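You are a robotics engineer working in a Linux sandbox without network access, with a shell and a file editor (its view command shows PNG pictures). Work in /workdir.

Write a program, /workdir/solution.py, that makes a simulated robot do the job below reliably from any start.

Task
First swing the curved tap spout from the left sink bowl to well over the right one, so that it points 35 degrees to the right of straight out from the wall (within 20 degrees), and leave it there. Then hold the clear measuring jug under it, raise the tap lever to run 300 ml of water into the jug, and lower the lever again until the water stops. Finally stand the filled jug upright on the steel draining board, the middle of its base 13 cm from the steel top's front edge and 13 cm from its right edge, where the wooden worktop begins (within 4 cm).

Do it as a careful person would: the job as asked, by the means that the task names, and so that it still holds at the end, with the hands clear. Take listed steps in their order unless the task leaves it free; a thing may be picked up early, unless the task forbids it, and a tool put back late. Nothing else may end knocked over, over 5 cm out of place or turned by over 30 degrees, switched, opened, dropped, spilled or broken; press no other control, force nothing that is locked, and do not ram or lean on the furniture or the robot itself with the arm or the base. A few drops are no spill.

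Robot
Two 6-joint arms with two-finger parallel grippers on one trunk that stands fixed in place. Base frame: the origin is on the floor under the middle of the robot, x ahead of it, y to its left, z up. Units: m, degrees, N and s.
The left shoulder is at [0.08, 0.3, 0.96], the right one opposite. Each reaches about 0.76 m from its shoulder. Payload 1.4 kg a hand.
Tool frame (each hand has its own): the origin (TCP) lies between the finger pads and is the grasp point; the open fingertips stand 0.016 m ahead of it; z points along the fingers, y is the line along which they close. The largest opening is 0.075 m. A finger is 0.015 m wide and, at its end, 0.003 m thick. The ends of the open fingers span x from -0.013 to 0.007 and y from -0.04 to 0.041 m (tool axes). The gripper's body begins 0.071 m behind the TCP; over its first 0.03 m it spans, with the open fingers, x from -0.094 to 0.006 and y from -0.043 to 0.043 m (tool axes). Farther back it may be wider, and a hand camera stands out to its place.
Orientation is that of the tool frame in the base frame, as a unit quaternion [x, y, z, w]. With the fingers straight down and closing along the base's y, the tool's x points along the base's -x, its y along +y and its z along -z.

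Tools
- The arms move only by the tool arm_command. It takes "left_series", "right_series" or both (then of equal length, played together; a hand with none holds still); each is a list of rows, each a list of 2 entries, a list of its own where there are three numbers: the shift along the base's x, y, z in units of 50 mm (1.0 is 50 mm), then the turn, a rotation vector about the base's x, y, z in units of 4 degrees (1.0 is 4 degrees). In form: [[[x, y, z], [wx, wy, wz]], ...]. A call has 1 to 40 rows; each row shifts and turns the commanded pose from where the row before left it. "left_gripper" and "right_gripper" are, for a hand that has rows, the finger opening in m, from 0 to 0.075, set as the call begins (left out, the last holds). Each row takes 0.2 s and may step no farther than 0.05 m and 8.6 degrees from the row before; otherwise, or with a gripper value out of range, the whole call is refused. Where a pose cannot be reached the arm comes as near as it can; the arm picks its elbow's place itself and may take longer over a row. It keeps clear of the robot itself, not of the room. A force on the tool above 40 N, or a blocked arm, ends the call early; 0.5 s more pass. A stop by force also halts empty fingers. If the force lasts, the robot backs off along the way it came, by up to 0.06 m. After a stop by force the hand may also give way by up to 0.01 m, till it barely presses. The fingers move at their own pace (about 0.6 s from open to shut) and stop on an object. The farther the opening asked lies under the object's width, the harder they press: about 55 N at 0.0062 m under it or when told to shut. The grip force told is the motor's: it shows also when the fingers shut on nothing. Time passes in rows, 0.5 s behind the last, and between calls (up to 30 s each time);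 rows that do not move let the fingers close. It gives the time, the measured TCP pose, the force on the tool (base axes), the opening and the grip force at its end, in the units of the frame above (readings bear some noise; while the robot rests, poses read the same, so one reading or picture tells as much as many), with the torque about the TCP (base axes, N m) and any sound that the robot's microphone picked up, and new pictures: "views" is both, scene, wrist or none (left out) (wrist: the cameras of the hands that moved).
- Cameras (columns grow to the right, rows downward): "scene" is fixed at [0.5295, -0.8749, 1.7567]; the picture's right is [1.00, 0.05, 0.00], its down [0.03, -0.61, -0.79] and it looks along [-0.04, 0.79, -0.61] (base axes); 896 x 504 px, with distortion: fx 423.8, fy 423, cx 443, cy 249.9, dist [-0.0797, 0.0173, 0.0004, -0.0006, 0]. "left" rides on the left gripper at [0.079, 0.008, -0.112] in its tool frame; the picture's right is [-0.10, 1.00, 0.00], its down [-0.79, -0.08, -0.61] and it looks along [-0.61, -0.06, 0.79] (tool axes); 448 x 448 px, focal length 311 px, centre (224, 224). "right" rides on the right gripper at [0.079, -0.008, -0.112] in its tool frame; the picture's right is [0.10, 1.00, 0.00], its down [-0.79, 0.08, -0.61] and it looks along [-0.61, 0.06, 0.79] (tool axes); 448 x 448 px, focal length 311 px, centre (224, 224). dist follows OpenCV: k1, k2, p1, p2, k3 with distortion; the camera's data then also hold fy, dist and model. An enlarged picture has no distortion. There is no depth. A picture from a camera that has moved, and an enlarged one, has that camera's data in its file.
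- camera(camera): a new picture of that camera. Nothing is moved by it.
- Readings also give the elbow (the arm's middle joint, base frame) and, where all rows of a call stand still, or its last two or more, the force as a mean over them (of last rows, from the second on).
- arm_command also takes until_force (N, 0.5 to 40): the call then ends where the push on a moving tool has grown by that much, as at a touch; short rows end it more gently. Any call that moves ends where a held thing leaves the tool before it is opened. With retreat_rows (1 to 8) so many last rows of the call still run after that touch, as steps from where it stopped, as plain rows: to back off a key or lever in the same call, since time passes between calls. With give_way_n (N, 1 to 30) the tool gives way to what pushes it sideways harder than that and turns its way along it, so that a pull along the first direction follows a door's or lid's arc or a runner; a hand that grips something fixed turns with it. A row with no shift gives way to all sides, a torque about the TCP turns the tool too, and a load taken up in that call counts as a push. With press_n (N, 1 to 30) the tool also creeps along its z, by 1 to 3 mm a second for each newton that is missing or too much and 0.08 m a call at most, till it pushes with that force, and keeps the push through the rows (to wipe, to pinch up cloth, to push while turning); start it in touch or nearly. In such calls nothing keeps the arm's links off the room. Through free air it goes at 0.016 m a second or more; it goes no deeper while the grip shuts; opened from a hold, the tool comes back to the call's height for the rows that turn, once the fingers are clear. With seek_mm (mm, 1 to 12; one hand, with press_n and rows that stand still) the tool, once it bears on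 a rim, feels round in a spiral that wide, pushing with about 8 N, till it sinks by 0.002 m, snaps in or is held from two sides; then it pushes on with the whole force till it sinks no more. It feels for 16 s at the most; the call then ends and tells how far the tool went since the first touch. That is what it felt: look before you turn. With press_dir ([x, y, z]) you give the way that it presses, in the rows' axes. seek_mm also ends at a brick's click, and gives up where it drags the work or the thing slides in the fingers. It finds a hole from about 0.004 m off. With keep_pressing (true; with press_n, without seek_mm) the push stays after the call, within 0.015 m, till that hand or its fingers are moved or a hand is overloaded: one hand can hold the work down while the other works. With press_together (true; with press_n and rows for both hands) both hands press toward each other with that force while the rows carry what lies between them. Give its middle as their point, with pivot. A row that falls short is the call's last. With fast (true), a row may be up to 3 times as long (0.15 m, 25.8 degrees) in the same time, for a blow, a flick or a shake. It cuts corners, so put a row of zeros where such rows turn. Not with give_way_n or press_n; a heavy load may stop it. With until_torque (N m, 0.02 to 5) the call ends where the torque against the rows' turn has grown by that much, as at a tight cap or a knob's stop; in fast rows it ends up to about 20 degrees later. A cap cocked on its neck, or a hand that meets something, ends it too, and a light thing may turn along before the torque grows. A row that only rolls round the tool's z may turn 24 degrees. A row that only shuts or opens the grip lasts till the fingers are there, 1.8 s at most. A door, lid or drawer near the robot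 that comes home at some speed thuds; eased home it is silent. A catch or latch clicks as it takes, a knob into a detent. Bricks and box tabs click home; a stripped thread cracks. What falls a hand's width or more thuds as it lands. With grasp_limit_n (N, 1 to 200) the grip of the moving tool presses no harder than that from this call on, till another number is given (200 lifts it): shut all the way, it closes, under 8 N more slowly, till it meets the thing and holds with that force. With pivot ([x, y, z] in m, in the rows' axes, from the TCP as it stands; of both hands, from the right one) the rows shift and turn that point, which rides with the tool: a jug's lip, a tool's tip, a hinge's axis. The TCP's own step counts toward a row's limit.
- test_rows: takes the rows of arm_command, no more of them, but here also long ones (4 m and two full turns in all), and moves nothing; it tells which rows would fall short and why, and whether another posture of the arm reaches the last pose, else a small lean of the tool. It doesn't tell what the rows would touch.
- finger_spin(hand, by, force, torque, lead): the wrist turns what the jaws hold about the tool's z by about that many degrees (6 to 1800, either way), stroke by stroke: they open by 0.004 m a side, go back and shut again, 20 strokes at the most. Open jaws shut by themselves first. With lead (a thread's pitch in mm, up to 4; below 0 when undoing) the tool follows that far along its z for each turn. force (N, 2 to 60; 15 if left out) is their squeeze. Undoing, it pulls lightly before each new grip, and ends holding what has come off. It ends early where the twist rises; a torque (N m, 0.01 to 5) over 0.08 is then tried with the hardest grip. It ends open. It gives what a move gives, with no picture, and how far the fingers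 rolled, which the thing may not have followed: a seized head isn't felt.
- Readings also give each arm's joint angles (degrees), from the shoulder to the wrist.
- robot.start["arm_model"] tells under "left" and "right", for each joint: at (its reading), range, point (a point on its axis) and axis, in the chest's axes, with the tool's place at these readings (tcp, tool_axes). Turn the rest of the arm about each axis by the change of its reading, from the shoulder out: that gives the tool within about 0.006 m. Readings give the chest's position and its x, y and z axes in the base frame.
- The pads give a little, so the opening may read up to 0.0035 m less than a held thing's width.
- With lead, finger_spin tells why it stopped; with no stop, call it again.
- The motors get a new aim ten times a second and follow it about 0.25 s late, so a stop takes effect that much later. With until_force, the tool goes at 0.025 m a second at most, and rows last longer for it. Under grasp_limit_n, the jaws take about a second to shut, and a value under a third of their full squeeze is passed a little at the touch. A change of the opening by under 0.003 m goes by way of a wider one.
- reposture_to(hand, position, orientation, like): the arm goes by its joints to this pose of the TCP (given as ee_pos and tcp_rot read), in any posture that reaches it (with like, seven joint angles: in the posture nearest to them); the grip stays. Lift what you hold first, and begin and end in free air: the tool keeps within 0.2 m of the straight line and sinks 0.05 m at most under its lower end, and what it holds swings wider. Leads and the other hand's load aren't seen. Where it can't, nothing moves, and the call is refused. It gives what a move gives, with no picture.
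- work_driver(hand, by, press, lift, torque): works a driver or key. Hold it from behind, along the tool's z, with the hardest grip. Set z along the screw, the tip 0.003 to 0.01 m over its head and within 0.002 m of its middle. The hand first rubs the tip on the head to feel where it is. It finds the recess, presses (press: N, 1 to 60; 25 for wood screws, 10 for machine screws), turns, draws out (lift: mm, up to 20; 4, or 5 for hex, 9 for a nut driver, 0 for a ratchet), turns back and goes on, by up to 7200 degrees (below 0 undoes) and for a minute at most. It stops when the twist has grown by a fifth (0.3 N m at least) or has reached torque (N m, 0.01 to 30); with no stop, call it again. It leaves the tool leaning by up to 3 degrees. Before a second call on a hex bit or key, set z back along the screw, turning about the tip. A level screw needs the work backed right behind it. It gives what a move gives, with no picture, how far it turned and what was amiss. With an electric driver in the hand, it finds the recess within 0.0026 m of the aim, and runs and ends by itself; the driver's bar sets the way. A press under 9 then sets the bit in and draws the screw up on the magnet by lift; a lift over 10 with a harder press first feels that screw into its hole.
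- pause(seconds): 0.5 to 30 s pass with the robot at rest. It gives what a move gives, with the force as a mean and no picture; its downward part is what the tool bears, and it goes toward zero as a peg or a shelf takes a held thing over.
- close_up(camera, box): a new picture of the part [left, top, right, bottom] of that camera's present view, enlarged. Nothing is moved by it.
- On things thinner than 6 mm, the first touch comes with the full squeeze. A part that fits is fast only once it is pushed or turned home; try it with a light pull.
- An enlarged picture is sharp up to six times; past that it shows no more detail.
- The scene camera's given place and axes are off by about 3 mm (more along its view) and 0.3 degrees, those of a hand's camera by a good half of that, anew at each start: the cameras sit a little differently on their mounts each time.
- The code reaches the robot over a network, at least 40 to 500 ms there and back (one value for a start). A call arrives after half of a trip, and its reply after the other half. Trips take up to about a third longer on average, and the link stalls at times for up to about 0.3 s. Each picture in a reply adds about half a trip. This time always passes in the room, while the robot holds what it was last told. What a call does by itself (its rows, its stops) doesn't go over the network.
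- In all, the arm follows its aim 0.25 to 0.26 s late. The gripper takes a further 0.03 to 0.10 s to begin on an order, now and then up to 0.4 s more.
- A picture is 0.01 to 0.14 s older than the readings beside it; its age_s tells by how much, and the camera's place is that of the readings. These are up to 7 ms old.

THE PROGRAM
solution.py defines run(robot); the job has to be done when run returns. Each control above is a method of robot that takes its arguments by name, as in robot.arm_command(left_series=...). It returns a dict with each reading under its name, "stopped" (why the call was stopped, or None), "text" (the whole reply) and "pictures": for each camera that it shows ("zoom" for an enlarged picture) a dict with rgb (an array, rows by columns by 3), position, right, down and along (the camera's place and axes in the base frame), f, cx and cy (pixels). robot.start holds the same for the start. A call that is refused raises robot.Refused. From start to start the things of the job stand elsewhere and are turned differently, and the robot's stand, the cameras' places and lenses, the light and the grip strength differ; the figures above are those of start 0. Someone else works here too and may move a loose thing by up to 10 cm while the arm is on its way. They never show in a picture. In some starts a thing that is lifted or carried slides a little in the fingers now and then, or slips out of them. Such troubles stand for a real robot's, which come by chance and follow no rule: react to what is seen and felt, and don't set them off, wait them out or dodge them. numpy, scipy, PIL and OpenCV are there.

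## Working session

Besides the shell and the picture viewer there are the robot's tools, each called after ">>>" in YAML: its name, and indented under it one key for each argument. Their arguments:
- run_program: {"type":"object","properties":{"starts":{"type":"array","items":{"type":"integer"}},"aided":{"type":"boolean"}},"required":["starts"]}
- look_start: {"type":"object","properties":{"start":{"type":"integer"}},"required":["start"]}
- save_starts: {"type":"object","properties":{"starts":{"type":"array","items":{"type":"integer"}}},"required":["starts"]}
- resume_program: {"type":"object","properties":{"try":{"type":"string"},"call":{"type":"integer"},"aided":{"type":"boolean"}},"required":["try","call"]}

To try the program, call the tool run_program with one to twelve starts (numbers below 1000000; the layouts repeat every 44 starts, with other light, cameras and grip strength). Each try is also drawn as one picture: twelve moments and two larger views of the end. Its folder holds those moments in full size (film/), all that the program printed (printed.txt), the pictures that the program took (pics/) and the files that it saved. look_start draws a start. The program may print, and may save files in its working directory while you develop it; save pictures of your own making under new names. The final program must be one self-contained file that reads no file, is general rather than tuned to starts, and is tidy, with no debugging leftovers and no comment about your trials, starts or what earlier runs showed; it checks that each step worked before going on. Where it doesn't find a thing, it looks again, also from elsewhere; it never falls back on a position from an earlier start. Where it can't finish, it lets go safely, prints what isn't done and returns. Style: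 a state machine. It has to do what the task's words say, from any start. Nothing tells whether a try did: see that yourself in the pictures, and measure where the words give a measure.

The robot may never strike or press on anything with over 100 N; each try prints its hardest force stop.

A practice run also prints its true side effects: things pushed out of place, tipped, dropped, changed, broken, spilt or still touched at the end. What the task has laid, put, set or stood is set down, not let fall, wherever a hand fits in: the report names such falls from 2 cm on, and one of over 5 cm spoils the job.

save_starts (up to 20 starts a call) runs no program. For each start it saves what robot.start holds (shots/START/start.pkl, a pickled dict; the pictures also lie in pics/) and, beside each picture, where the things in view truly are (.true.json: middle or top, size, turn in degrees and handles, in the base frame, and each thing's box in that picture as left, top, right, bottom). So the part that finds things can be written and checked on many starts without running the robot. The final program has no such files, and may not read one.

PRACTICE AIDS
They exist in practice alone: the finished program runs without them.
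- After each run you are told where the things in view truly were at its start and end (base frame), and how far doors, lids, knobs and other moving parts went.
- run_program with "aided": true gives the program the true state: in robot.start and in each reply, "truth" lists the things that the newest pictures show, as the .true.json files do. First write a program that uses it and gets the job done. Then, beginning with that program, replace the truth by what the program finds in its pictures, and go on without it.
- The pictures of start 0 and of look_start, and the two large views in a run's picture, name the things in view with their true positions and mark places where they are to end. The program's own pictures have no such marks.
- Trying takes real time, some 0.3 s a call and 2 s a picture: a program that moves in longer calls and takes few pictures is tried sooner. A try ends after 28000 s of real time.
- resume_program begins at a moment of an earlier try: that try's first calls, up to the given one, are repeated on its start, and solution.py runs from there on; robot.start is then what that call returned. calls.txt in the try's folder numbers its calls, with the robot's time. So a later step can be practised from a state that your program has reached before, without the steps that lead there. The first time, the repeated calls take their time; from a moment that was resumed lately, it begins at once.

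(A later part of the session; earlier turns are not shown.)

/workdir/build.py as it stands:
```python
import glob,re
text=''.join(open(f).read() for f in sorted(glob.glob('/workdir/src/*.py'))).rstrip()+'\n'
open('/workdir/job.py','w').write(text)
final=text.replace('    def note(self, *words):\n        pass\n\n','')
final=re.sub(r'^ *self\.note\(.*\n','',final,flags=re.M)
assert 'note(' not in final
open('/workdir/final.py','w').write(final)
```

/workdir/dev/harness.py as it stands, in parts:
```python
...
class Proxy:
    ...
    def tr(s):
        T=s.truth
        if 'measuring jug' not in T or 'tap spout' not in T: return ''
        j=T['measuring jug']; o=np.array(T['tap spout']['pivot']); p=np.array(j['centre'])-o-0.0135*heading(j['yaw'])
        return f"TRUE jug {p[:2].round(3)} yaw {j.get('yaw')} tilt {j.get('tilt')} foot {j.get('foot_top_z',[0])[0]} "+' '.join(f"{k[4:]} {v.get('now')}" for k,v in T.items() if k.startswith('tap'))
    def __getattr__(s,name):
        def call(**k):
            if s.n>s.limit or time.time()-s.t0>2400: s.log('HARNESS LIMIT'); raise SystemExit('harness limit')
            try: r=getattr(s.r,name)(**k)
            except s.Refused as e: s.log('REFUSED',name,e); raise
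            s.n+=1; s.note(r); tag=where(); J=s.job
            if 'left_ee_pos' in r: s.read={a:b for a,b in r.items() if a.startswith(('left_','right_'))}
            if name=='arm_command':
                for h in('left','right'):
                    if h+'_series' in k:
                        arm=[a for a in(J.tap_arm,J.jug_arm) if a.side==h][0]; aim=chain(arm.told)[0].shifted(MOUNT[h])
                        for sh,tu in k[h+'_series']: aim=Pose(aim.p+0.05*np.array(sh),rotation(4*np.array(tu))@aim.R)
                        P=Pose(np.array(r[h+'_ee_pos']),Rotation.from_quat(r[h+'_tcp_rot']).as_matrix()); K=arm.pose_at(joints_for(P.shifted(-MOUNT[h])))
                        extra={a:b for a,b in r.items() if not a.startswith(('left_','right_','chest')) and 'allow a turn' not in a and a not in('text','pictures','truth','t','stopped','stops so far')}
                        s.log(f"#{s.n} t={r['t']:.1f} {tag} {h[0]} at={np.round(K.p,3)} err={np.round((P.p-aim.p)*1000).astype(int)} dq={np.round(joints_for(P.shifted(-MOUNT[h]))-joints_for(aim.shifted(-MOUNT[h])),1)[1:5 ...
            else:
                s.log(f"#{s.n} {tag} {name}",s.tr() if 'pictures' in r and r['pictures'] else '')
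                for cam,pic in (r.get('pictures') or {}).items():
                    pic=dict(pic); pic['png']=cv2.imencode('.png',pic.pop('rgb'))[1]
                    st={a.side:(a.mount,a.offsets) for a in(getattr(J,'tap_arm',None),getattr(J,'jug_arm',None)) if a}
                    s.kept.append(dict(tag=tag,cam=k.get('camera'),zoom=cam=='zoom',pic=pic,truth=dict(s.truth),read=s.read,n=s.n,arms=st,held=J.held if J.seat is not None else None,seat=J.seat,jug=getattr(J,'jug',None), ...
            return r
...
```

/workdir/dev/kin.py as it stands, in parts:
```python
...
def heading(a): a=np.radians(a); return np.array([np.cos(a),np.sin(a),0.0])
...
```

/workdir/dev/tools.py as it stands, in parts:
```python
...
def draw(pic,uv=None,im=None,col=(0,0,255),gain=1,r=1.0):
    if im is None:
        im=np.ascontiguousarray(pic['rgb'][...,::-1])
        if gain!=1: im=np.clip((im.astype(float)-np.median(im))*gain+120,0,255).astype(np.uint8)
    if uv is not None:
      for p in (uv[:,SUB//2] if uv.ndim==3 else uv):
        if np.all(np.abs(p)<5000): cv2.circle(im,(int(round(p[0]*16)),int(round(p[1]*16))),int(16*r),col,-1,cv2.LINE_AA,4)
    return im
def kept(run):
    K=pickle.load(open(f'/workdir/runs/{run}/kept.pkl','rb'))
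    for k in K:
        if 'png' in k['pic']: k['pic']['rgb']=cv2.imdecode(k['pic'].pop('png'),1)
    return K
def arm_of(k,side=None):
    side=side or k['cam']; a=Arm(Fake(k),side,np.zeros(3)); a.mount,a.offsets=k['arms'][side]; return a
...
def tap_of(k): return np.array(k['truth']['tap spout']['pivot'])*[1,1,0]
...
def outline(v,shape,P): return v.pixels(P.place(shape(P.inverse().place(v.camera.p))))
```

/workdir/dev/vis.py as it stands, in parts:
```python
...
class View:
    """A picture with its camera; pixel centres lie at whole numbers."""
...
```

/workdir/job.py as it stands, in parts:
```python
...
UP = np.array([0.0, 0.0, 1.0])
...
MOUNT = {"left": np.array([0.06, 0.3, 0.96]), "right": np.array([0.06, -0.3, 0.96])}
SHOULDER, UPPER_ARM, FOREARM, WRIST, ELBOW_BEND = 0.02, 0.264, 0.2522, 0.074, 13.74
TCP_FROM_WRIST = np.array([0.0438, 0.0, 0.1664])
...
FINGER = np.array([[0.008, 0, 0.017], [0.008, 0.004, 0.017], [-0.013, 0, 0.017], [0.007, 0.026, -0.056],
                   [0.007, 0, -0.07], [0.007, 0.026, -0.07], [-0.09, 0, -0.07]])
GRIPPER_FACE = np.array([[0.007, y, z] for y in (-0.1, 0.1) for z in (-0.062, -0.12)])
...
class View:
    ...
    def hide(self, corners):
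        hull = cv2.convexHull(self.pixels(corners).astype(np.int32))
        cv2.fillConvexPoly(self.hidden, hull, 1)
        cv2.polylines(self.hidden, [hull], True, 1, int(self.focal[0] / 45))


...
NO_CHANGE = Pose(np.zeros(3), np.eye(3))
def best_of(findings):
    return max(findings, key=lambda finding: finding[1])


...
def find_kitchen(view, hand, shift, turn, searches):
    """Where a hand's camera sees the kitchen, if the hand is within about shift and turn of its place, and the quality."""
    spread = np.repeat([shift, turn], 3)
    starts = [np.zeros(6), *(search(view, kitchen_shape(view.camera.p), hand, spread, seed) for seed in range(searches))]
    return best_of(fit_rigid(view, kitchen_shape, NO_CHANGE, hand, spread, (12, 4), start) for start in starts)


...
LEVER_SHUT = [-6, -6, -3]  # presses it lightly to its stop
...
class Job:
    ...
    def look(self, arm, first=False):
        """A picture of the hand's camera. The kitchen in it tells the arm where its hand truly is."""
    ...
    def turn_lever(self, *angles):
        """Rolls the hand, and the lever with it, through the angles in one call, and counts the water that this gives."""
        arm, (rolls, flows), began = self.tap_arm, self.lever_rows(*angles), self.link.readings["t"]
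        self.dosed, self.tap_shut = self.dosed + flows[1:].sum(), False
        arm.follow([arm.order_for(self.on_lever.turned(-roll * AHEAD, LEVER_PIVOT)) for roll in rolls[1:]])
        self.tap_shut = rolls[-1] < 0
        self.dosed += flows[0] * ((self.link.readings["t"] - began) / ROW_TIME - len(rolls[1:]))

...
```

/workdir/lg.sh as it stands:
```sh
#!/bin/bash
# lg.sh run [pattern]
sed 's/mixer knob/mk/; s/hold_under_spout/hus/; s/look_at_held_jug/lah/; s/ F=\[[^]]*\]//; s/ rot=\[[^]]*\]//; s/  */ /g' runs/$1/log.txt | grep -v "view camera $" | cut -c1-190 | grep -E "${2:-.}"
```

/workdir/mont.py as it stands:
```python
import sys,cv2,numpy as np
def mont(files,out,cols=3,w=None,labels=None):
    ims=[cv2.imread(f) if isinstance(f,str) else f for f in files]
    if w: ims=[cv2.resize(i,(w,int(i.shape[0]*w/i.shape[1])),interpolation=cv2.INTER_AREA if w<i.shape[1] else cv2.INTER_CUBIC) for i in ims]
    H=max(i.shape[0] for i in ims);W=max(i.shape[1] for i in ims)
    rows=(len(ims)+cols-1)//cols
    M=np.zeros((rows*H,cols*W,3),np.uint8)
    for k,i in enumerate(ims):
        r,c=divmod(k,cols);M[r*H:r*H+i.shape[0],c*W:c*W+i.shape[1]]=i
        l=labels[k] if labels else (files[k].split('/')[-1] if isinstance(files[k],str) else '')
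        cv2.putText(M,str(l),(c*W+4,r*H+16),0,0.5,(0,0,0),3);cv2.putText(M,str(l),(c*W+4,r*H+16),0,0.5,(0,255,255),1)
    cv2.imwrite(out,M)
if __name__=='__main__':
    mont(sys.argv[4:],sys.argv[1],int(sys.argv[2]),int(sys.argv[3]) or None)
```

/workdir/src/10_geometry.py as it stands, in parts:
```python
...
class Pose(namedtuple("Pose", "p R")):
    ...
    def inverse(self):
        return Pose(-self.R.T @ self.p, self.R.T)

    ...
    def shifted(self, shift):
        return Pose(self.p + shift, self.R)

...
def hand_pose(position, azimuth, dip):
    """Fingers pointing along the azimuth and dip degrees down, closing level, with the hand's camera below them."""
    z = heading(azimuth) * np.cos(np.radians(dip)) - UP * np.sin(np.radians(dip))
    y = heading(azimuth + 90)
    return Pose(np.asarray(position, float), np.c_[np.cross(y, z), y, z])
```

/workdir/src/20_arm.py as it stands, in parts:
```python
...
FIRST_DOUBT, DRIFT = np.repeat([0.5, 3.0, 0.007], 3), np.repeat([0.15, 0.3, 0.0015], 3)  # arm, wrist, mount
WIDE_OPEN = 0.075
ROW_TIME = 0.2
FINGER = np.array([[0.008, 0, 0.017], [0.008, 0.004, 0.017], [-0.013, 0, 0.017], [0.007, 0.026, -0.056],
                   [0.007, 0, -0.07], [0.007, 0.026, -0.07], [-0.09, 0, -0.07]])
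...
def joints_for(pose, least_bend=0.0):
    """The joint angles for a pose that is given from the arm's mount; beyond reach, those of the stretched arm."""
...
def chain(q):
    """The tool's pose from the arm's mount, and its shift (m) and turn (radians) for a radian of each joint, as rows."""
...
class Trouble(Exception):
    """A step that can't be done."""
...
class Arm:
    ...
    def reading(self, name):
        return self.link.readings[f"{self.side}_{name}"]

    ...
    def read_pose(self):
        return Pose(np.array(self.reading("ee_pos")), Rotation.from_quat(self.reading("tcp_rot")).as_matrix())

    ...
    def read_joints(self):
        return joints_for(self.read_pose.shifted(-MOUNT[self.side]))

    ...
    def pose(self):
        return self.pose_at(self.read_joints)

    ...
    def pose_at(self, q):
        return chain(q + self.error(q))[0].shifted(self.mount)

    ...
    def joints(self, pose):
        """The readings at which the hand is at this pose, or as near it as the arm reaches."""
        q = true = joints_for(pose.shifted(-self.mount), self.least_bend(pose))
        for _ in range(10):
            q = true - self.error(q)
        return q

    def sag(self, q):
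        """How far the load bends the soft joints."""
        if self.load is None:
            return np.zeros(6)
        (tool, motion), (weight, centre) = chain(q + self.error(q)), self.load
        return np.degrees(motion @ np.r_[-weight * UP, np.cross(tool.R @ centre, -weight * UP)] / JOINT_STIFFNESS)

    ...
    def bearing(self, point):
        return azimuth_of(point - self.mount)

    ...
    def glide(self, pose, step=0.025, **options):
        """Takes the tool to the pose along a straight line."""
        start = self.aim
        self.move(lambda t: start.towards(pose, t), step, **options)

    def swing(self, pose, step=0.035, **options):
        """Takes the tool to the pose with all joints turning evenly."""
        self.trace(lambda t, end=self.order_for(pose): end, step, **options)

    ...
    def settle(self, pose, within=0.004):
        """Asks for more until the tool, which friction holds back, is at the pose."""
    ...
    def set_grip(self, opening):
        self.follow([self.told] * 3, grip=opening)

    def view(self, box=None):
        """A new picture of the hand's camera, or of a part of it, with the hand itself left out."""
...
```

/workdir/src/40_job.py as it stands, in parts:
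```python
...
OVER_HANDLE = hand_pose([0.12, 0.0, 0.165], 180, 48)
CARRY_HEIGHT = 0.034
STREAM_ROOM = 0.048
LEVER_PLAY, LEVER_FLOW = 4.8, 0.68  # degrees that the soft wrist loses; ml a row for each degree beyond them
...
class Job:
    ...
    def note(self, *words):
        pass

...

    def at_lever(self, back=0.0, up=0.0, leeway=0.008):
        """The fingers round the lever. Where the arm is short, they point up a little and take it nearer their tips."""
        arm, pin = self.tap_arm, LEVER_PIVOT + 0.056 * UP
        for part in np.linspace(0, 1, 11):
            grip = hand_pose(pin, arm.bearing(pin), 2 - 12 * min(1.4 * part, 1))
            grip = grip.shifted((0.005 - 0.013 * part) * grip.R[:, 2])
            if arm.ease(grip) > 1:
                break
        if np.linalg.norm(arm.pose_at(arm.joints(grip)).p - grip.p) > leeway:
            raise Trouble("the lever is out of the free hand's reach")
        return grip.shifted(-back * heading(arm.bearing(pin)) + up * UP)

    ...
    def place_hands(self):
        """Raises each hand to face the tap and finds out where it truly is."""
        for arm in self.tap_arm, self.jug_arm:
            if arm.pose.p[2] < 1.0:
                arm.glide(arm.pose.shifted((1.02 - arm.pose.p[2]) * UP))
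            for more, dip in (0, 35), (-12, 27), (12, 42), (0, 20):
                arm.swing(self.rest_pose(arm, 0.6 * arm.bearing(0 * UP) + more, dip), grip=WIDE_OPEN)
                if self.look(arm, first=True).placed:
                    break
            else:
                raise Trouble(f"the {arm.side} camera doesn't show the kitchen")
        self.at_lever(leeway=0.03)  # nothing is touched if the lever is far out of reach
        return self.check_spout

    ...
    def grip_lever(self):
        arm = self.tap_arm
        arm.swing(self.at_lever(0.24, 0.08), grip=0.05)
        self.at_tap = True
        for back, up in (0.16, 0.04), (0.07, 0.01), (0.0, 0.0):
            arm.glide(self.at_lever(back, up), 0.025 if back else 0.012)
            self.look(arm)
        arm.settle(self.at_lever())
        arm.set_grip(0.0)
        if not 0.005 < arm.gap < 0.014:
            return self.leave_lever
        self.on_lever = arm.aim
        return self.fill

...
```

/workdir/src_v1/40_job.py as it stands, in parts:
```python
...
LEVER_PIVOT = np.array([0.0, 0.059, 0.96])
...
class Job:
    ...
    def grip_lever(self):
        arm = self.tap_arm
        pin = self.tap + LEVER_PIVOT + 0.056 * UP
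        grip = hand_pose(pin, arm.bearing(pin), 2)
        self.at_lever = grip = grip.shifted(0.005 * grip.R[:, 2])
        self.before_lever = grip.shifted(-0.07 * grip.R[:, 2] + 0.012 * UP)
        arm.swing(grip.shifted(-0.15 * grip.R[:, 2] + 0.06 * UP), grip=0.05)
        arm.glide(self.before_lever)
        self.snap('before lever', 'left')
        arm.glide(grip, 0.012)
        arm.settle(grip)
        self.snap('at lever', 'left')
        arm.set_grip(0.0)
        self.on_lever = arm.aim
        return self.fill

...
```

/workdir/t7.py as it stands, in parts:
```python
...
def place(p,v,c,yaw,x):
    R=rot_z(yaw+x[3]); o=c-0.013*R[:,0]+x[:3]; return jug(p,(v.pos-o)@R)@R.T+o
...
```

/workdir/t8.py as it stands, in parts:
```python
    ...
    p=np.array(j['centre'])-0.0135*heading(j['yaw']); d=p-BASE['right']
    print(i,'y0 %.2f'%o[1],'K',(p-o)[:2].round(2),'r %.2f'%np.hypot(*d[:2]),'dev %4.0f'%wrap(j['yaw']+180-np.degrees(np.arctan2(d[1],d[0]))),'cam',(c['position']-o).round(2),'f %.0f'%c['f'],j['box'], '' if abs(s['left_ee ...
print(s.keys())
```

```bash
cd /workdir && cat > ed.py <<'EOF'
class Edit:
    def __init__(s,name): s.f='/workdir/src/'+name; s.s=open(s.f).read()
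    def __call__(s,a,b):
        assert s.s.count(a)==1,(s.s.count(a),a)
        s.s=s.s.replace(a,b); open(s.f,'w').write(s.s)
EOF
python3 - <<'EOF'
from ed import Edit
rep=Edit('40_job.py')
rep("def at_lever(self, back=0.0, up=0.0, leeway=0.008):","def at_lever(self, back=0.0, up=0.0):")
rep('''        if np.linalg.norm(arm.pose_at(arm.joints(grip)).p - grip.p) > leeway:
            raise Trouble("the lever is out of the free hand's reach")
''','')
rep('''        self.at_lever(leeway=0.03)  # nothing is touched if the lever is far out of reach
''','''        if self.tap_arm.shortfall(self.at_lever()) > 0.025:
            raise Trouble("the lever is far out of the free hand's reach")
''')
rep("arm, pin = self.tap_arm, LEVER_PIVOT + 0.056 * UP\n","arm, bearing = self.tap_arm, self.tap_arm.bearing(LEVER_GRIP)\n")
rep("hand_pose(pin, arm.bearing(pin), 2","hand_pose(LEVER_GRIP, bearing, 2")
rep("heading(arm.bearing(pin)) + up","heading(bearing) + up")
rep("CARRY_HEIGHT = 0.034\n","LEVER_GRIP = LEVER_PIVOT + 0.056 * UP\nCARRY_HEIGHT = 0.034\n")
rep('''        arm.settle(self.at_lever())
        arm.set_grip(0.0)
''','''        arm.settle(self.at_lever())
        self.note("pin", (1000 * arm.pose.inverse().place(LEVER_GRIP)).round(1))
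        if arm.pose.inverse().place(LEVER_GRIP)[2] > FINGERTIPS - 0.002:
            raise Trouble("the fingertips don't get round the lever")
        arm.set_grip(0.0)
''')
rep=Edit('20_arm.py')
rep("WIDE_OPEN = 0.075\n","WIDE_OPEN = 0.075\nFINGERTIPS = 0.016  # ahead of the TCP\n")
rep('''    def sag(self, q):''','''    def shortfall(self, pose):
        return np.linalg.norm(self.pose_at(self.joints(pose)).p - pose.p)

    def sag(self, q):''')
EOF
python3 build.py; cat solution.py
```

```text
import sys; sys.path.insert(0,'/workdir/dev')
from harness import run
```

>>> run_program:
  starts: [1,45]
  aided: true

```text
start 1: the program ran to its end; ended at 197 s after 86 calls; force stops 0; side effects: none; picture: runs/041_start1/film.png
truly, at the start (base frame, m): tap spout middle [0.753, 0.364, 1.173], turned to -45.0 degrees (shut 35.0, open -45.0); measuring jug middle [0.469, -0.202, 0.969], turned 77.0 degrees; steel draining board top [0.515, -0.17, 0.897], turned -90.0 degrees; power button middle [0.331, -0.363, 0.79], slid to -0.0 (shut 0.0, open 0.002)
truly, at the end (base frame, m): tap spout middle [0.747, 0.299, 1.173], turned to 33.1 degrees (shut 35.0, open -45.0); measuring jug middle [0.42, -0.217, 0.969], turned 170.0 degrees; steel draining board top [0.515, -0.17, 0.897], turned -90.0 degrees; tap lever middle [0.79, 0.387, 1.007], turned to 0.0 degrees (shut 0.0, open 32.0)
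truly, parts that move: tap spout turns from 35 (shut) to -45 (open) degrees: -45 at the start, -45 to 33.1 on the way, 33.1 at the end; power button slides from 0 (shut) to 2 (open) mm: -0 at the start, -0 to -0 on the way, -0 at the end; tap lever turns from 0 (shut) to 32 (open) degrees: 0 at the start, 0 to 0 on the way, 0 at the end; tap mixer knob turns from 0 (shut) to 60 (open) degrees: 0 at the start, 0 to 0 on the way, 0 at the end
Can't go on: the fingertips don't get round the lever.
Not done: running 300 ml into the jug (it holds 0 ml); standing the jug at its place on the board.

start 45: the program ran to its end; ended at 191 s after 87 calls; force stops 0; side effects: none; picture: runs/041_start45/film.png
truly, at the start (base frame, m): tap spout middle [0.753, 0.364, 1.173], turned to -45.0 degrees (shut 35.0, open -45.0); measuring jug middle [0.469, -0.202, 0.969], turned 77.0 degrees; power button middle [0.331, -0.363, 0.79], slid to -0.0 (shut 0.0, open 0.002)
truly, at the end (base frame, m): tap spout middle [0.747, 0.299, 1.173], turned to 33.5 degrees (shut 35.0, open -45.0); measuring jug middle [0.419, -0.216, 0.969], turned 168.0 degrees; steel draining board top [0.515, -0.17, 0.897], turned -90.0 degrees; tap lever middle [0.79, 0.387, 1.007], turned to 0.0 degrees (shut 0.0, open 32.0)
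truly, parts that move: tap spout turns from 35 (shut) to -45 (open) degrees: -45 at the start, -45 to 33.5 on the way, 33.5 at the end; power button slides from 0 (shut) to 2 (open) mm: -0 at the start, -0 to -0 on the way, -0 at the end; tap lever turns from 0 (shut) to 32 (open) degrees: 0 at the start, 0 to 0 on the way, 0 at the end; tap mixer knob turns from 0 (shut) to 60 (open) degrees: 0 at the start, 0 to 0 on the way, 0 at the end
Can't go on: the fingertips don't get round the lever.
Not done: running 300 ml into the jug (it holds 0 ml); standing the jug at its place on the board.
```

```bash
cd /workdir && for r in 041_start1 041_start45; do ./lg.sh $r | sed -n '/grip_lever/,/> pin/p' | grep -v TRUE | cut -c1-150; done; cat > t51.py <<'EOF'
import sys; sys.path.insert(0,'dev')
from tools import *
ims=[]
for run in sys.argv[1:]:
  for k in [k for k in kept(run) if k['tag'].startswith('grip_lever')][:3]:
    a=arm_of(k); q=a.read_joints; v=a.view(); P,ql=find_kitchen(v,a.pose.p,0.008,1.2,1); T=P.inverse()@a.pose
    qt=joints_for(T.shifted(tap_of(k)-MOUNT['left']))
    print(run,k['n'],q.round(1),'true',qt.round(1),'pin',(1000*T.inverse().place(LEVER_GRIP)).round(1),round(ql,2),a.offsets.round(1),((a.mount+tap_of(k)-MOUNT['left'])*1000).round())
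    v.camera=P.inverse()@v.camera; im=draw(k['pic'],outline(v,kitchen_shape,NO_CHANGE))
  ims.append(cv2.resize(im,(600,600)))
cv2.imwrite('v/a.png',np.hstack(ims))
EOF
python3 t51.py 041_start1 041_start45
```

```text
#63 t=137.4 grip_lever/swing l at=[-0.247 0.028 1.099] err=[ 0 -2 4] dq=[-0.6 -0.3 0.8 -0.4] gap=0.0501 
#64 t=139.6 grip_lever/glide l at=[-0.169 0.037 1.053] err=[-3 -2 -2] dq=[-0.6 0.6 0.8 -0.5] gap=0.0501 
 > look left 0.35 [-0. -2. -1.] [-0. 0.2 0. ]
#66 t=142.5 grip_lever/glide l at=[-0.079 0.047 1.031] err=[-1 -2 6] dq=[-0.8 0.4 0.2 -0.2] gap=0.0501 
 > look left 0.32 [-0. -0. -1.] [0. 0.1 0. ]
#68 t=150.1 grip_lever/glide l at=[-0.016 0.055 1.023] err=[ 0 -1 9] dq=[-0.5 -0.7 0.8 -0.2] gap=0.0501 
 > look left 0.29 [-2. 1. -1.] [ 0.1 0.3 -0. ]
#70 t=151.7 grip_lever/settle l at=[-0.017 0.057 1.015] err=[ 0 -1 11] dq=[-0.7 -0.3 0.3 -0.2] gap=0.0501 
 > pin [ 1.9 -0.1 16.9]
#64 t=131.5 grip_lever/swing l at=[-0.246 0.026 1.1 ] err=[ 0 -3 5] dq=[-0.6 -0.4 0.9 -0.1] gap=0.0501 
#65 t=133.6 grip_lever/glide l at=[-0.169 0.036 1.054] err=[-3 -3 -1] dq=[-0.7 0.5 1. -0.1] gap=0.0501 
 > look left 0.34 [ 1. -1. -1.] [-0.1 0.1 -0. ]
#67 t=136.2 grip_lever/glide l at=[-0.079 0.047 1.031] err=[-2 -2 7] dq=[-1. 0.6 0. -0.1] gap=0.0501 
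 > look left 0.31 [-0. 0. -1.] [0. 0.1 0. ]
#69 t=143.4 grip_lever/glide l at=[-0.017 0.056 1.023] err=[-1 -1 9] dq=[-1. 0.5 -0.1 -0.2] gap=0.0501 
 > look left 0.28 [-0. 1. -0.] [ 0.1 0.1 -0. ]
#71 t=144.8 grip_lever/settle l at=[-0.017 0.057 1.015] err=[ 0 0 11] dq=[-0.9 -0.1 0.3 -0.4] gap=0.0501 
 > pin [ 2.4 -0.9 16.7]
041_start1 65 [  5.6  27.8 109.6 -48.2   1.5   4.4] true [  6.4  21.2 118.4 -58.7  -0.    0.2] pin [ 62.9   4.8 163.1] 0.35 [-0.2 -0.3 -0.2 -7.9 -0.7 -4.2] [ 1.  0. -1.]
041_start1 67 [  5.9  48.5  80.8 -41.3   1.4   4.4] true [  6.6  41.1  93.2 -54.4  -0.1   0.2] pin [28.3  2.4 76.3] 0.32 [-0.3 -0.2 -0.2 -7.9 -0.6 -4.2] [ 1. -1. -1.]
041_start1 69 [  6.1  71.1  38.5 -21.9   1.3   4.3] true [  6.8  54.6  69.4 -43.8  -0.3   0.2] pin [10.4  0.  17.4] 0.29 [-0.3 -0.1 -0.2 -7.9 -0.5 -4.1] [ 0. -1. -1.]
041_start45 66 [  5.7  28.5 109.4 -48.8   1.4   4.5] true [  6.2  21.4 118.1 -58.6   0.3   0.3] pin [ 63.1   4.7 161.8] 0.34 [-0.3  0.1 -0.1 -8.2 -0.4 -4.2] [ 1. -1.  3.]
041_start45 68 [  6.   48.9  80.8 -41.9   1.2   4.5] true [  6.5  41.1  93.4 -54.8   0.1   0.3] pin [28.1  2.2 76.7] 0.31 [-0.3  0.1 -0.1 -8.1 -0.3 -4.2] [ 1. -2.  3.]
041_start45 70 [  6.3  70.9  39.9 -23.4   1.    4.4] true [  6.9  55.1  69.1 -44.6  -0.3   0.2] pin [10.1 -0.7 16.3] 0.29 [-0.3  0.2 -0.1 -8.1 -0.3 -4.2] [ 0. -2.  3.]
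```

View /workdir/v/a.png

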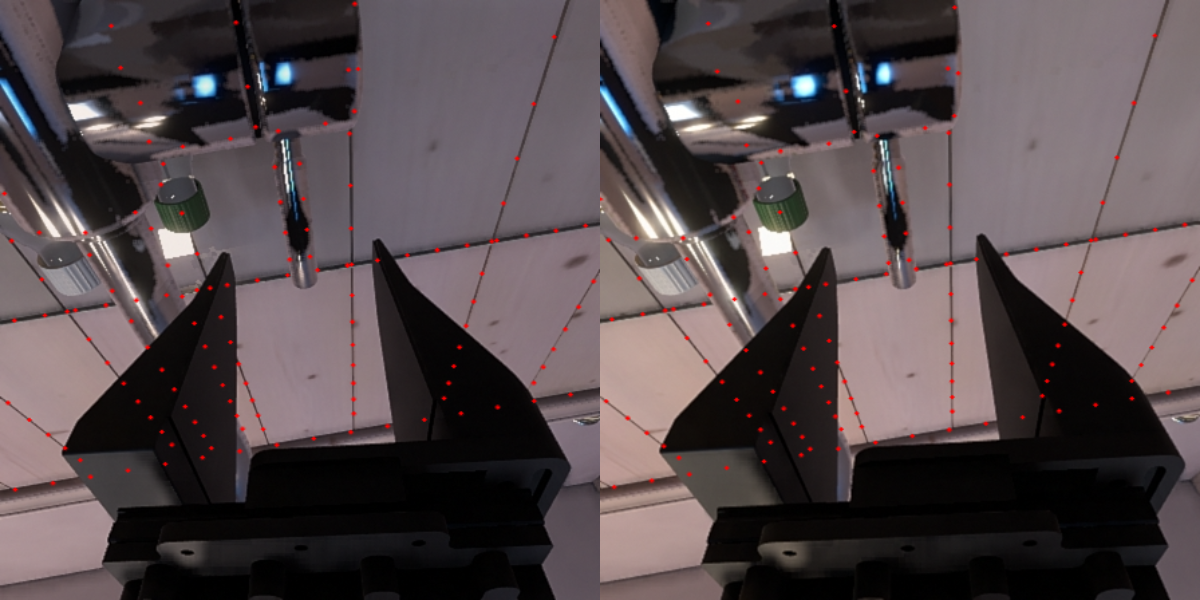

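```bash
cd /workdir && cat > dev/exp_stretch.py <<'EOF'
import sys; sys.path.insert(0,'/workdir/dev')
import harness
from harness import *
class X(Job):
    def check_spout(s):
        a=s.tap_arm; R=s.link.robot.r
        def show(tag,r=None):
            if r is not None: s.link.readings=r; s.link.robot.read={k:v for k,v in r.items() if k.startswith(('left_','right_'))}
            q=np.array(a.reading('joint angles')); qq=np.array([q[0]*-1,q[1],q[3],q[4],90-q[5],q[6]])
            out=[]
            rj=a.read_joints; rj[1:4]=qq[1:4]
            pic=s.link.call('camera',camera='left')['pictures']['left']
            for db in 0,25,45,58:
                t=rj+a.offsets; b=db-(t[2]-ELBOW_BEND); t[1:4]+=np.array([-.49,1,-.51])*b
                hand=chain(t)[0].shifted(a.mount); v=View(pic,hand@a.read_pose.inverse())
                for side in 1,-1: v.hide(hand.place((FINGER+[0,a.gap/2,0])*[1,side,1]))
                v.hide(hand.place(GRIPPER_FACE))
                P,ql=find_kitchen(v,hand.p,0.012,2,1); out.append((P.inverse()@hand,ql))
            T,ql=best_of(out); qt=joints_for(T.shifted(-a.mount))
            extra={k:v for k,v in (r or {}).items() if 'reach' in k or k=='stopped' and v}
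            print(tag,'read',q[[1,3,4]],'true',qt[1:4].round(1),round(ql,2),'dist',round(np.hypot(*(T.p-a.mount)[:2]),3),'z',T.p[2].round(3),'F',a.reading('wrist_force'),str(extra)[:230])
        b=16; P=hand_pose((a.mount+0.69*heading(b))*[1,1,0]+1.05*UP,b,10)
        a.swing(P.shifted(-0.15*heading(b))); a.glide(P); show('fold')
        d=a.read_pose.place(-TCP_FROM_WRIST)-MOUNT['left']; d/=np.linalg.norm(d)
        row=lambda m:[(d*m/0.05).tolist(),[0,0,0]]
        for tag,rows in ('+20',[row(.001)]*20+[row(0)]*10),('+10',[row(.002)]*5+[row(0)]*20),('+30',[row(.01)]*3+[row(0)]*25),('+100',[row(.02)]*5+[row(0)]*25):
            show(tag,R.arm_command(left_series=rows)); show('  later',R.pause(seconds=1))
        q=np.array(a.reading('joint angles')); bend=q[3]-ELBOW_BEND-1; q[[1,3,4]]+=np.array([.49,-1,.51])*bend
        rj=a.read_joints; rj[1:4]=q[[1,3,4]]; T=chain(rj)[0].shifted(MOUNT['left'])
        try:
            show('repost',R.reposture_to(hand='left',position=T.p.tolist(),orientation=Rotation.from_matrix(T.R).as_quat().tolist(),like=q.tolist())); show('  later',R.pause(seconds=1))
        except R.Refused as e: print('refused',e)
def run(robot): harness.run(robot,X)
EOF
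cp dev/exp_stretch.py solution.py
```

```text
(no output)
```

>>> run_program:
  starts: [1]
  aided: true

```text
start 1: the program ran to its end; ended at 68 s after 28 calls; force stops 0; side effects: none; picture: runs/042_start1/film.png
truly, at the start (base frame, m): tap spout middle [0.753, 0.364, 1.173], turned to -45.0 degrees (shut 35.0, open -45.0); measuring jug middle [0.469, -0.202, 0.969], turned 77.0 degrees; steel draining board top [0.515, -0.17, 0.897], turned -90.0 degrees; power button middle [0.331, -0.363, 0.79], slid to -0.0 (shut 0.0, open 0.002)
truly, at the end (base frame, m): tap spout middle [0.755, 0.365, 1.173], turned to -47.2 degrees (shut 35.0, open -45.0); measuring jug middle [0.469, -0.202, 0.969], turned 77.0 degrees; steel draining board top [0.515, -0.17, 0.897], turned -90.0 degrees; tap lever middle [0.79, 0.387, 1.007], turned to 0.0 degrees (shut 0.0, open 32.0); tap mixer knob middle [0.79, 0.393, 0.96], turned to 0.0 degrees (shut 0.0, open 60.0); bottle cap middle [0.895, 0.324, 1.064], turned -52.0 degrees; dish soap bottle middle [0.895, 0.324, 0.984], turned -52.0 degrees; bottle cap middle [0.863, 0.264, 1.07], turned -43.0 degrees; dish soap bottle middle [0.863, 0.264, 0.987], turned -43.0 degrees; wire drying rack middle [0.675, 0.853, 0.907], turned -90.0 degrees
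truly, parts that move: tap spout turns from 35 (shut) to -45 (open) degrees: -45 at the start, -48.7 to -45 on the way, -47.2 at the end; power button slides from 0 (shut) to 2 (open) mm: -0 at the start, -0 to -0 on the way, -0 at the end; tap lever turns from 0 (shut) to 32 (open) degrees: 0 at the start, 0 to 0 on the way, 0 at the end; tap mixer knob turns from 0 (shut) to 60 (open) degrees: 0 at the start, 0 to 0 on the way, 0 at the end
fold read [56.9 39.9 11.5] true [42.6 65.4 -7.4] 0.38 dist 0.678 z 1.047 F [-8.5, -2.4, -0.4] {}
+20 read [72.9 17.3 28.5] true [50.9 57.2 -1.8] 0.2 dist 0.695 z 0.997 F [6.7, 2.2, -5.2] {'left hand out of reach, approached as far as the arm can': 'row 18 (row 18: the arm is stretched; short by 0.003 m and 0.0 degrees)'}
  later read [70.4 16.7 23.1] true [ 40.9  72.9 -11. ] 0.32 dist 0.666 z 1.019 F [4.4, 1.1, -1.5] {}
+10 read [67.5 17.2 21. ] true [ 41.3  70.9 -11. ] 0.36 dist 0.671 z 1.031 F [-4.5, -0.7, 1.3] {'left hand out of reach, approached as far as the arm can': 'row 2 (row 2: the arm is stretched; short by 0.003 m and 0.0 degrees)'}
  later read [70.6 16.7 23.1] true [43.4 69.  -9.4] 0.31 dist 0.675 z 1.017 F [3.2, 0.6, -2.8] {}
+30 read [70.6 16.7 23.1] true [43.4 69.1 -9.8] 0.32 dist 0.676 z 1.017 F [2.3, 0.6, -1.3] {'left hand out of reach, approached as far as the arm can': 'row 1 (row 1: the arm is stretched; short by 0.01 m and 0.0 degrees)'}
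  later read [70.5 16.8 23.1] true [ 43.3  69.3 -10. ] 0.32 dist 0.675 z 1.018 F [2.2, 0.1, -1.7] {}
+100 read [70.5 16.8 23.1] true [43.2 68.9 -9.4] 0.32 dist 0.675 z 1.019 F [2.1, 0.7, -1.6] {'left hand out of reach, approached as far as the arm can': 'row 1 (row 1: the arm is stretched; short by 0.02 m and 0.0 degrees)'}
  later read [70.4 16.8 23. ] true [43.8 68.2 -9.7] 0.32 dist 0.678 z 1.019 F [2.0, -0.2, -1.2] {}
repost read [71.  17.7 23.3] true [ 42.7  71.8 -11.5] 0.32 dist 0.671 z 1.01 F [-4.3, 0.2, -2.3] {}
  later read [70.3 16.5 22.8] true [ 42.   70.3 -10.3] 0.34 dist 0.672 z 1.025 F [2.4, 0.7, 0.2] {}
Not done: swinging the spout over the right bowl; running 300 ml into the jug (it holds 0 ml); standing the jug at its place on the board.
```

```bash
cd /workdir && cat > dev/exp_tip.py <<'EOF'
import sys; sys.path.insert(0,'/workdir/dev')
import harness
from harness import *
class X(Job):
    def seek_jug(s):
        a=s.tap_arm; P=s.link.robot
        def tr():
            a.view(); return ' '.join(f"{k[4:]} {v.get('now')}" for k,v in P.truth.items() if k.startswith('tap') and 'spout' not in k)
        for h,dip in (0.056,-15),(0.046,-15),(0.038,-14):
            pin=LEVER_PIVOT+h*UP; b=a.bearing(pin); g=hand_pose(pin,b,dip); g=g.shifted(-0.012*g.R[:,2])
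            at=lambda back,up=0:g.shifted(-back*heading(b)+up*UP)
            if h==0.056: a.swing(at(.24,.08),grip=.05)
            a.glide(at(.05,.005)); s.look(a); a.glide(g,0.012); s.look(a); a.settle(g); s.look(a)
            d=(1000*a.pose.inverse().place(pin)).round(1); a.set_grip(0)
            out=f'{h} {dip} pin {d} q3 {a.read_joints[2]:.1f} gap {a.gap} {tr()}'
            if a.gap>0.003:
                s.on_lever=a.aim
                for ang in 12,16,22:
                    s.turn_lever(ang,ang,ang); out+=f' | {ang}: {a.gap} {tr()}'; s.turn_lever(*LEVER_SHUT); out+=f' shut {a.gap} {tr()}'
            print(out.replace('mixer knob','k').replace('lever','L')); a.set_grip(0.05)
def run(robot): harness.run(robot,X)
EOF
cp dev/exp_tip.py solution.py
```

```text
(no output)
```

>>> run_program:
  starts: [1,89]
  aided: true

```text
start 1: the program ran to its end; ended at 136 s after 53 calls; force stops 7, the hardest at 43 N; side effects: tap lever is still touched; picture: runs/043_start1/film.png
truly, at the start (base frame, m): tap spout middle [0.753, 0.364, 1.173], turned to -45.0 degrees (shut 35.0, open -45.0); measuring jug middle [0.469, -0.202, 0.969], turned 77.0 degrees; steel draining board top [0.515, -0.17, 0.897], turned -90.0 degrees; power button middle [0.331, -0.363, 0.79], slid to -0.0 (shut 0.0, open 0.002)
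truly, at the end (base frame, m): tap spout middle [0.747, 0.299, 1.173], turned to 33.8 degrees (shut 35.0, open -45.0); measuring jug middle [0.469, -0.202, 0.969], turned 77.0 degrees; steel draining board top [0.515, -0.17, 0.897], turned -90.0 degrees; tap lever middle [0.749, 0.387, 0.984], turned to -0.0 degrees (shut 0.0, open 32.0); tap mixer knob middle [0.79, 0.393, 0.96], turned to 59.8 degrees (shut 0.0, open 60.0); dish soap bottle middle [0.895, 0.324, 0.984], turned -52.0 degrees; dish soap bottle middle [0.863, 0.264, 0.987], turned -43.0 degrees; bottle cap middle [0.895, 0.324, 1.064], turned -52.0 degrees; bottle cap middle [0.863, 0.264, 1.07], turned -43.0 degrees
truly, parts that move: tap spout turns from 35 (shut) to -45 (open) degrees: -45 at the start, -45 to 33.8 on the way, 33.8 at the end; power button slides from 0 (shut) to 2 (open) mm: -0 at the start, -0 to -0 on the way, -0 at the end; tap lever turns from 0 (shut) to 32 (open) degrees: 0 at the start, 0 to 0.2 on the way, -0 at the end; tap mixer knob turns from 0 (shut) to 60 (open) degrees: 0 at the start, 0 to 60 on the way, 59.8 at the end
Can't go on: recover was tried too often.
Not done: running 300 ml into the jug (it holds 0 ml); standing the jug at its place on the board.

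start 89: the program ran to its end; ended at 158 s after 70 calls; force stops 0; side effects: none; picture: runs/043_start89/film.png
truly, at the start (base frame, m): tap spout middle [0.753, 0.364, 1.173], turned to -45.0 degrees (shut 35.0, open -45.0); measuring jug middle [0.469, -0.202, 0.969], turned 77.0 degrees; steel draining board top [0.515, -0.17, 0.897], turned -90.0 degrees; power button middle [0.331, -0.363, 0.79], slid to -0.0 (shut 0.0, open 0.002); tumbler middle [0.52, -0.61, 0.946], turned -90.0 degrees; mug middle [0.48, -0.77, 0.947], turned 150.0 degrees
truly, at the end (base frame, m): tap spout middle [0.747, 0.298, 1.173], turned to 34.4 degrees (shut 35.0, open -45.0); measuring jug middle [0.469, -0.202, 0.969], turned 77.0 degrees; steel draining board top [0.515, -0.17, 0.897], turned -90.0 degrees; tap lever middle [0.798, 0.39, 1.007], turned to 4.0 degrees (shut 0.0, open 32.0); tap mixer knob middle [0.79, 0.393, 0.96], turned to -9.9 degrees (shut 0.0, open 60.0); dish soap bottle middle [0.895, 0.324, 0.984], turned -52.0 degrees; bottle cap middle [0.895, 0.324, 1.064], turned -52.0 degrees; dish soap bottle middle [0.863, 0.264, 0.987], turned -43.0 degrees; bottle cap middle [0.863, 0.264, 1.07], turned -43.0 degrees; scouring sponge middle [0.857, -0.047, 0.924]
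truly, parts that move: tap spout turns from 35 (shut) to -45 (open) degrees: -45 at the start, -45 to 34.4 on the way, 34.4 at the end; power button slides from 0 (shut) to 2 (open) mm: -0 at the start, -0 to -0 on the way, -0 at the end; tap lever turns from 0 (shut) to 32 (open) degrees: 0 at the start, 0 to 4 on the way, 4 at the end; tap mixer knob turns from 0 (shut) to 60 (open) degrees: 0 at the start, -9.9 to 0.7 on the way, -9.9 at the end
0.056 -15 pin [ 3.8 -0.8 20.9] q3 41.8 gap 0.0 L 4.0 k -9.9
0.046 -15 pin [ 0.7  2.4 22.2] q3 41.7 gap 0.0 L 4.0 k -9.9
0.038 -14 pin [-0.1  0.9 24.1] q3 41.1 gap 0.0 L 4.0 k -9.9
Not done: running 300 ml into the jug (it holds 0 ml); shutting the tap; standing the jug at its place on the board.
```

```bash
cd /workdir && for r in 043_start1 043_start89; do sed -n '/seek_jug/,$p' runs/$r/log.txt | sed -E 's/TRUE jug.*spout [0-9.]+//; s/seek_jug.//; s/  +/ /g' | grep -v '> look' | cut -c1-190 | head -19; echo; done; python3 - <<'EOF'
import sys; sys.path.insert(0,'dev')
from tools import *
ims=[]
for run in '043_start1','043_start89':
    K=[k for k in kept(run) if k['tag'].startswith('seek')]
    ims+=[cv2.resize(draw(k['pic']),(400,400)) for k in (K+K)[2:4]]
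cv2.imwrite('v/a.png',np.hstack(ims))
EOF
```

```text
#17 t=43.3 swing l at=[-0.25 0.027 1.098] err=[ 1 -2 5] dq=[-0.4 -0.3 0.2 -0.3] F=[0.4, -0.6, 3.4] gap=0.0501 
#18 t=47.5 glide l at=[-0.063 0.05 1.025] err=[-1 -2 7] dq=[-0.8 0.6 -0.5 -0.2] F=[-7.5, -0.7, 1.4] gap=0.0501 
#19 look/view camera lever 0.0 mixer knob 0.0
#20 t=54.4 glide l at=[-0.015 0.056 1.02 ] err=[ 1 -1 8] dq=[-0.2 -1. 0.6 -0.5] F=[-3.3, -1.1, 1.1] gap=0.0501 
#21 look/view camera lever 0.0 mixer knob 0.0
#22 t=56.0 settle l at=[-0.016 0.056 1.017] err=[ 0 -2 12] dq=[-0.8 -0.2 0.2 -0.2] F=[-3.5, -0.3, 1.1] gap=0.0501 
#23 t=57.4 settle l at=[-0.015 0.057 1.01 ] err=[ 0 -1 10] dq=[-0.8 0.2 -0.1 -0.2] F=[-2.9, -0.6, 1.1] gap=0.0501 
#24 look/view camera lever 0.0 mixer knob 0.0
#25 t=59.9 set_grip l at=[-0.017 0.056 1.01 ] err=[ 1 -2 10] dq=[-0.6 -0.4 0.2 -0.2] F=[1.3, -0.1, 0.4] gap=0.009 stopped in row 3 (left hand): the arm was blocked (hand on something outside
#26 t=65.2 recover/glide l at=[-0.036 0.054 0.996] err=[60 7 7] dq=[ 12. -27. 15.6 -0.1] F=[-4.7, -1.1, 0.5] gap=0.0 stopped in row 23 (left hand): the held thing left the tool; the commande
#27 t=70.0 recover/glide l at=[-0.112 0.044 0.968] err=[ 1 -1 -8] dq=[ 0.9 -0.4 0.3 0.1] F=[7.8, 1.0, -4.4] gap=0.0 
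#28 t=73.7 check_spout/swing l at=[-0.304 -0.055 1.153] err=[2 0 3] dq=[ 0.4 0.1 -1.7 0.3] F=[2.0, 1.0, -0.6] gap=0.0 
#29 check_spout/look/view camera lever 0.2 mixer knob 8.3
 > spout 34.7 0.18
#30 t=76.5 swing l at=[-0.251 0.028 1.099] err=[ 0 -1 6] dq=[-0.6 -0.2 0.2 0.8] F=[0.1, -0.4, 1.3] gap=0.05 
#31 t=80.7 glide l at=[-0.062 0.05 1.026] err=[-1 -2 8] dq=[-0.7 0.4 -0.7 0.1] F=[-8.8, -1.6, 0.9] gap=0.05 
#32 look/view camera lever 0.2 mixer knob 8.3
#33 t=87.4 glide l at=[-0.017 0.055 1.022] err=[-1 -2 9] dq=[-1.2 1.2 -0.8 -0.3] F=[-6.6, -1.3, 1.8] gap=0.05 
#34 look/view camera lever 0.2 mixer knob 8.3

#17 t=44.2 swing l at=[-0.249 0.028 1.098] err=[ 1 -1 5] dq=[-0.4 -0.5 0.6 -0.2] F=[0.5, -0.5, 2.2] gap=0.0502 
#18 t=48.4 glide l at=[-0.063 0.05 1.024] err=[-2 -1 6] dq=[-0.8 0.8 -0.6 -0.1] F=[-9.9, -1.2, 1.3] gap=0.0502 
#19 look/view camera lever 0.0 mixer knob 0.0
#20 t=55.1 glide l at=[-0.019 0.054 1.02 ] err=[ 0 -2 8] dq=[-0.9 0.4 0.2 0.4] F=[-9.3, -2.0, 1.4] gap=0.0502 
#21 look/view camera lever 0.0 mixer knob 0.0
#22 t=56.8 settle l at=[-0.018 0.056 1.011] err=[ 0 -2 6] dq=[-0.6 -0.1 0.8 0.3] F=[-2.8, -0.2, 2.4] gap=0.0502 
#23 look/view camera lever 0.0 mixer knob 0.0
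#24 t=59.0 set_grip l at=[-0.019 0.057 1.01 ] err=[ 0 -2 6] dq=[-0.5 -0.2 0.6 0.1] F=[-2.5, -0.6, 1.4] gap=0.0089 
#25 tr/view camera lever 0.2 mixer knob 0.1
#26 t=60.9 turn_lever l at=[-0.02 0.061 1.01 ] err=[ 1 -7 7] dq=[-0.2 0.4 -2. -0.8] F=[-4.8, -1.8, 0.5] gap=0.009 
#27 tr/view camera lever 3.6 mixer knob 0.7
#28 t=63.0 turn_lever l at=[-0.02 0.057 1.01 ] err=[0 0 6] dq=[-0.6 -0.1 0.5 0.3] F=[-9.1, -0.8, 2.2] gap=0.0085 
#29 tr/view camera lever 3.6 mixer knob 0.0
#30 t=64.6 turn_lever l at=[-0.02 0.06 1.004] err=[ 0 -11 3] dq=[-0.5 1.6 -2.7 -1. ] F=[-14.9, -1.9, 0.9] gap=0.0 stopped in row 4 (left hand): the held thing left the tool; the commanded po
#31 t=72.1 recover/glide l at=[-0.096 0.05 0.981] err=[ 1 1 -5] dq=[ 0.7 -0.3 -0.3 -0. ] F=[6.5, 0.7, -2.5] gap=0.0 
#32 t=75.8 check_spout/swing l at=[-0.302 -0.055 1.155] err=[4 0 4] dq=[ 0.5 -0.8 -0.4 -0.8] F=[5.3, -0.3, 1.6] gap=0.0 
#33 check_spout/look/view camera lever 4.0 mixer knob -9.9
 > spout 35.1 0.16
#34 t=78.7 swing l at=[-0.25 0.028 1.099] err=[ 0 -1 6] dq=[-0.8 -0.7 1.4 0.6] F=[-0.4, -1.8, 2.3] gap=0.0505 
```

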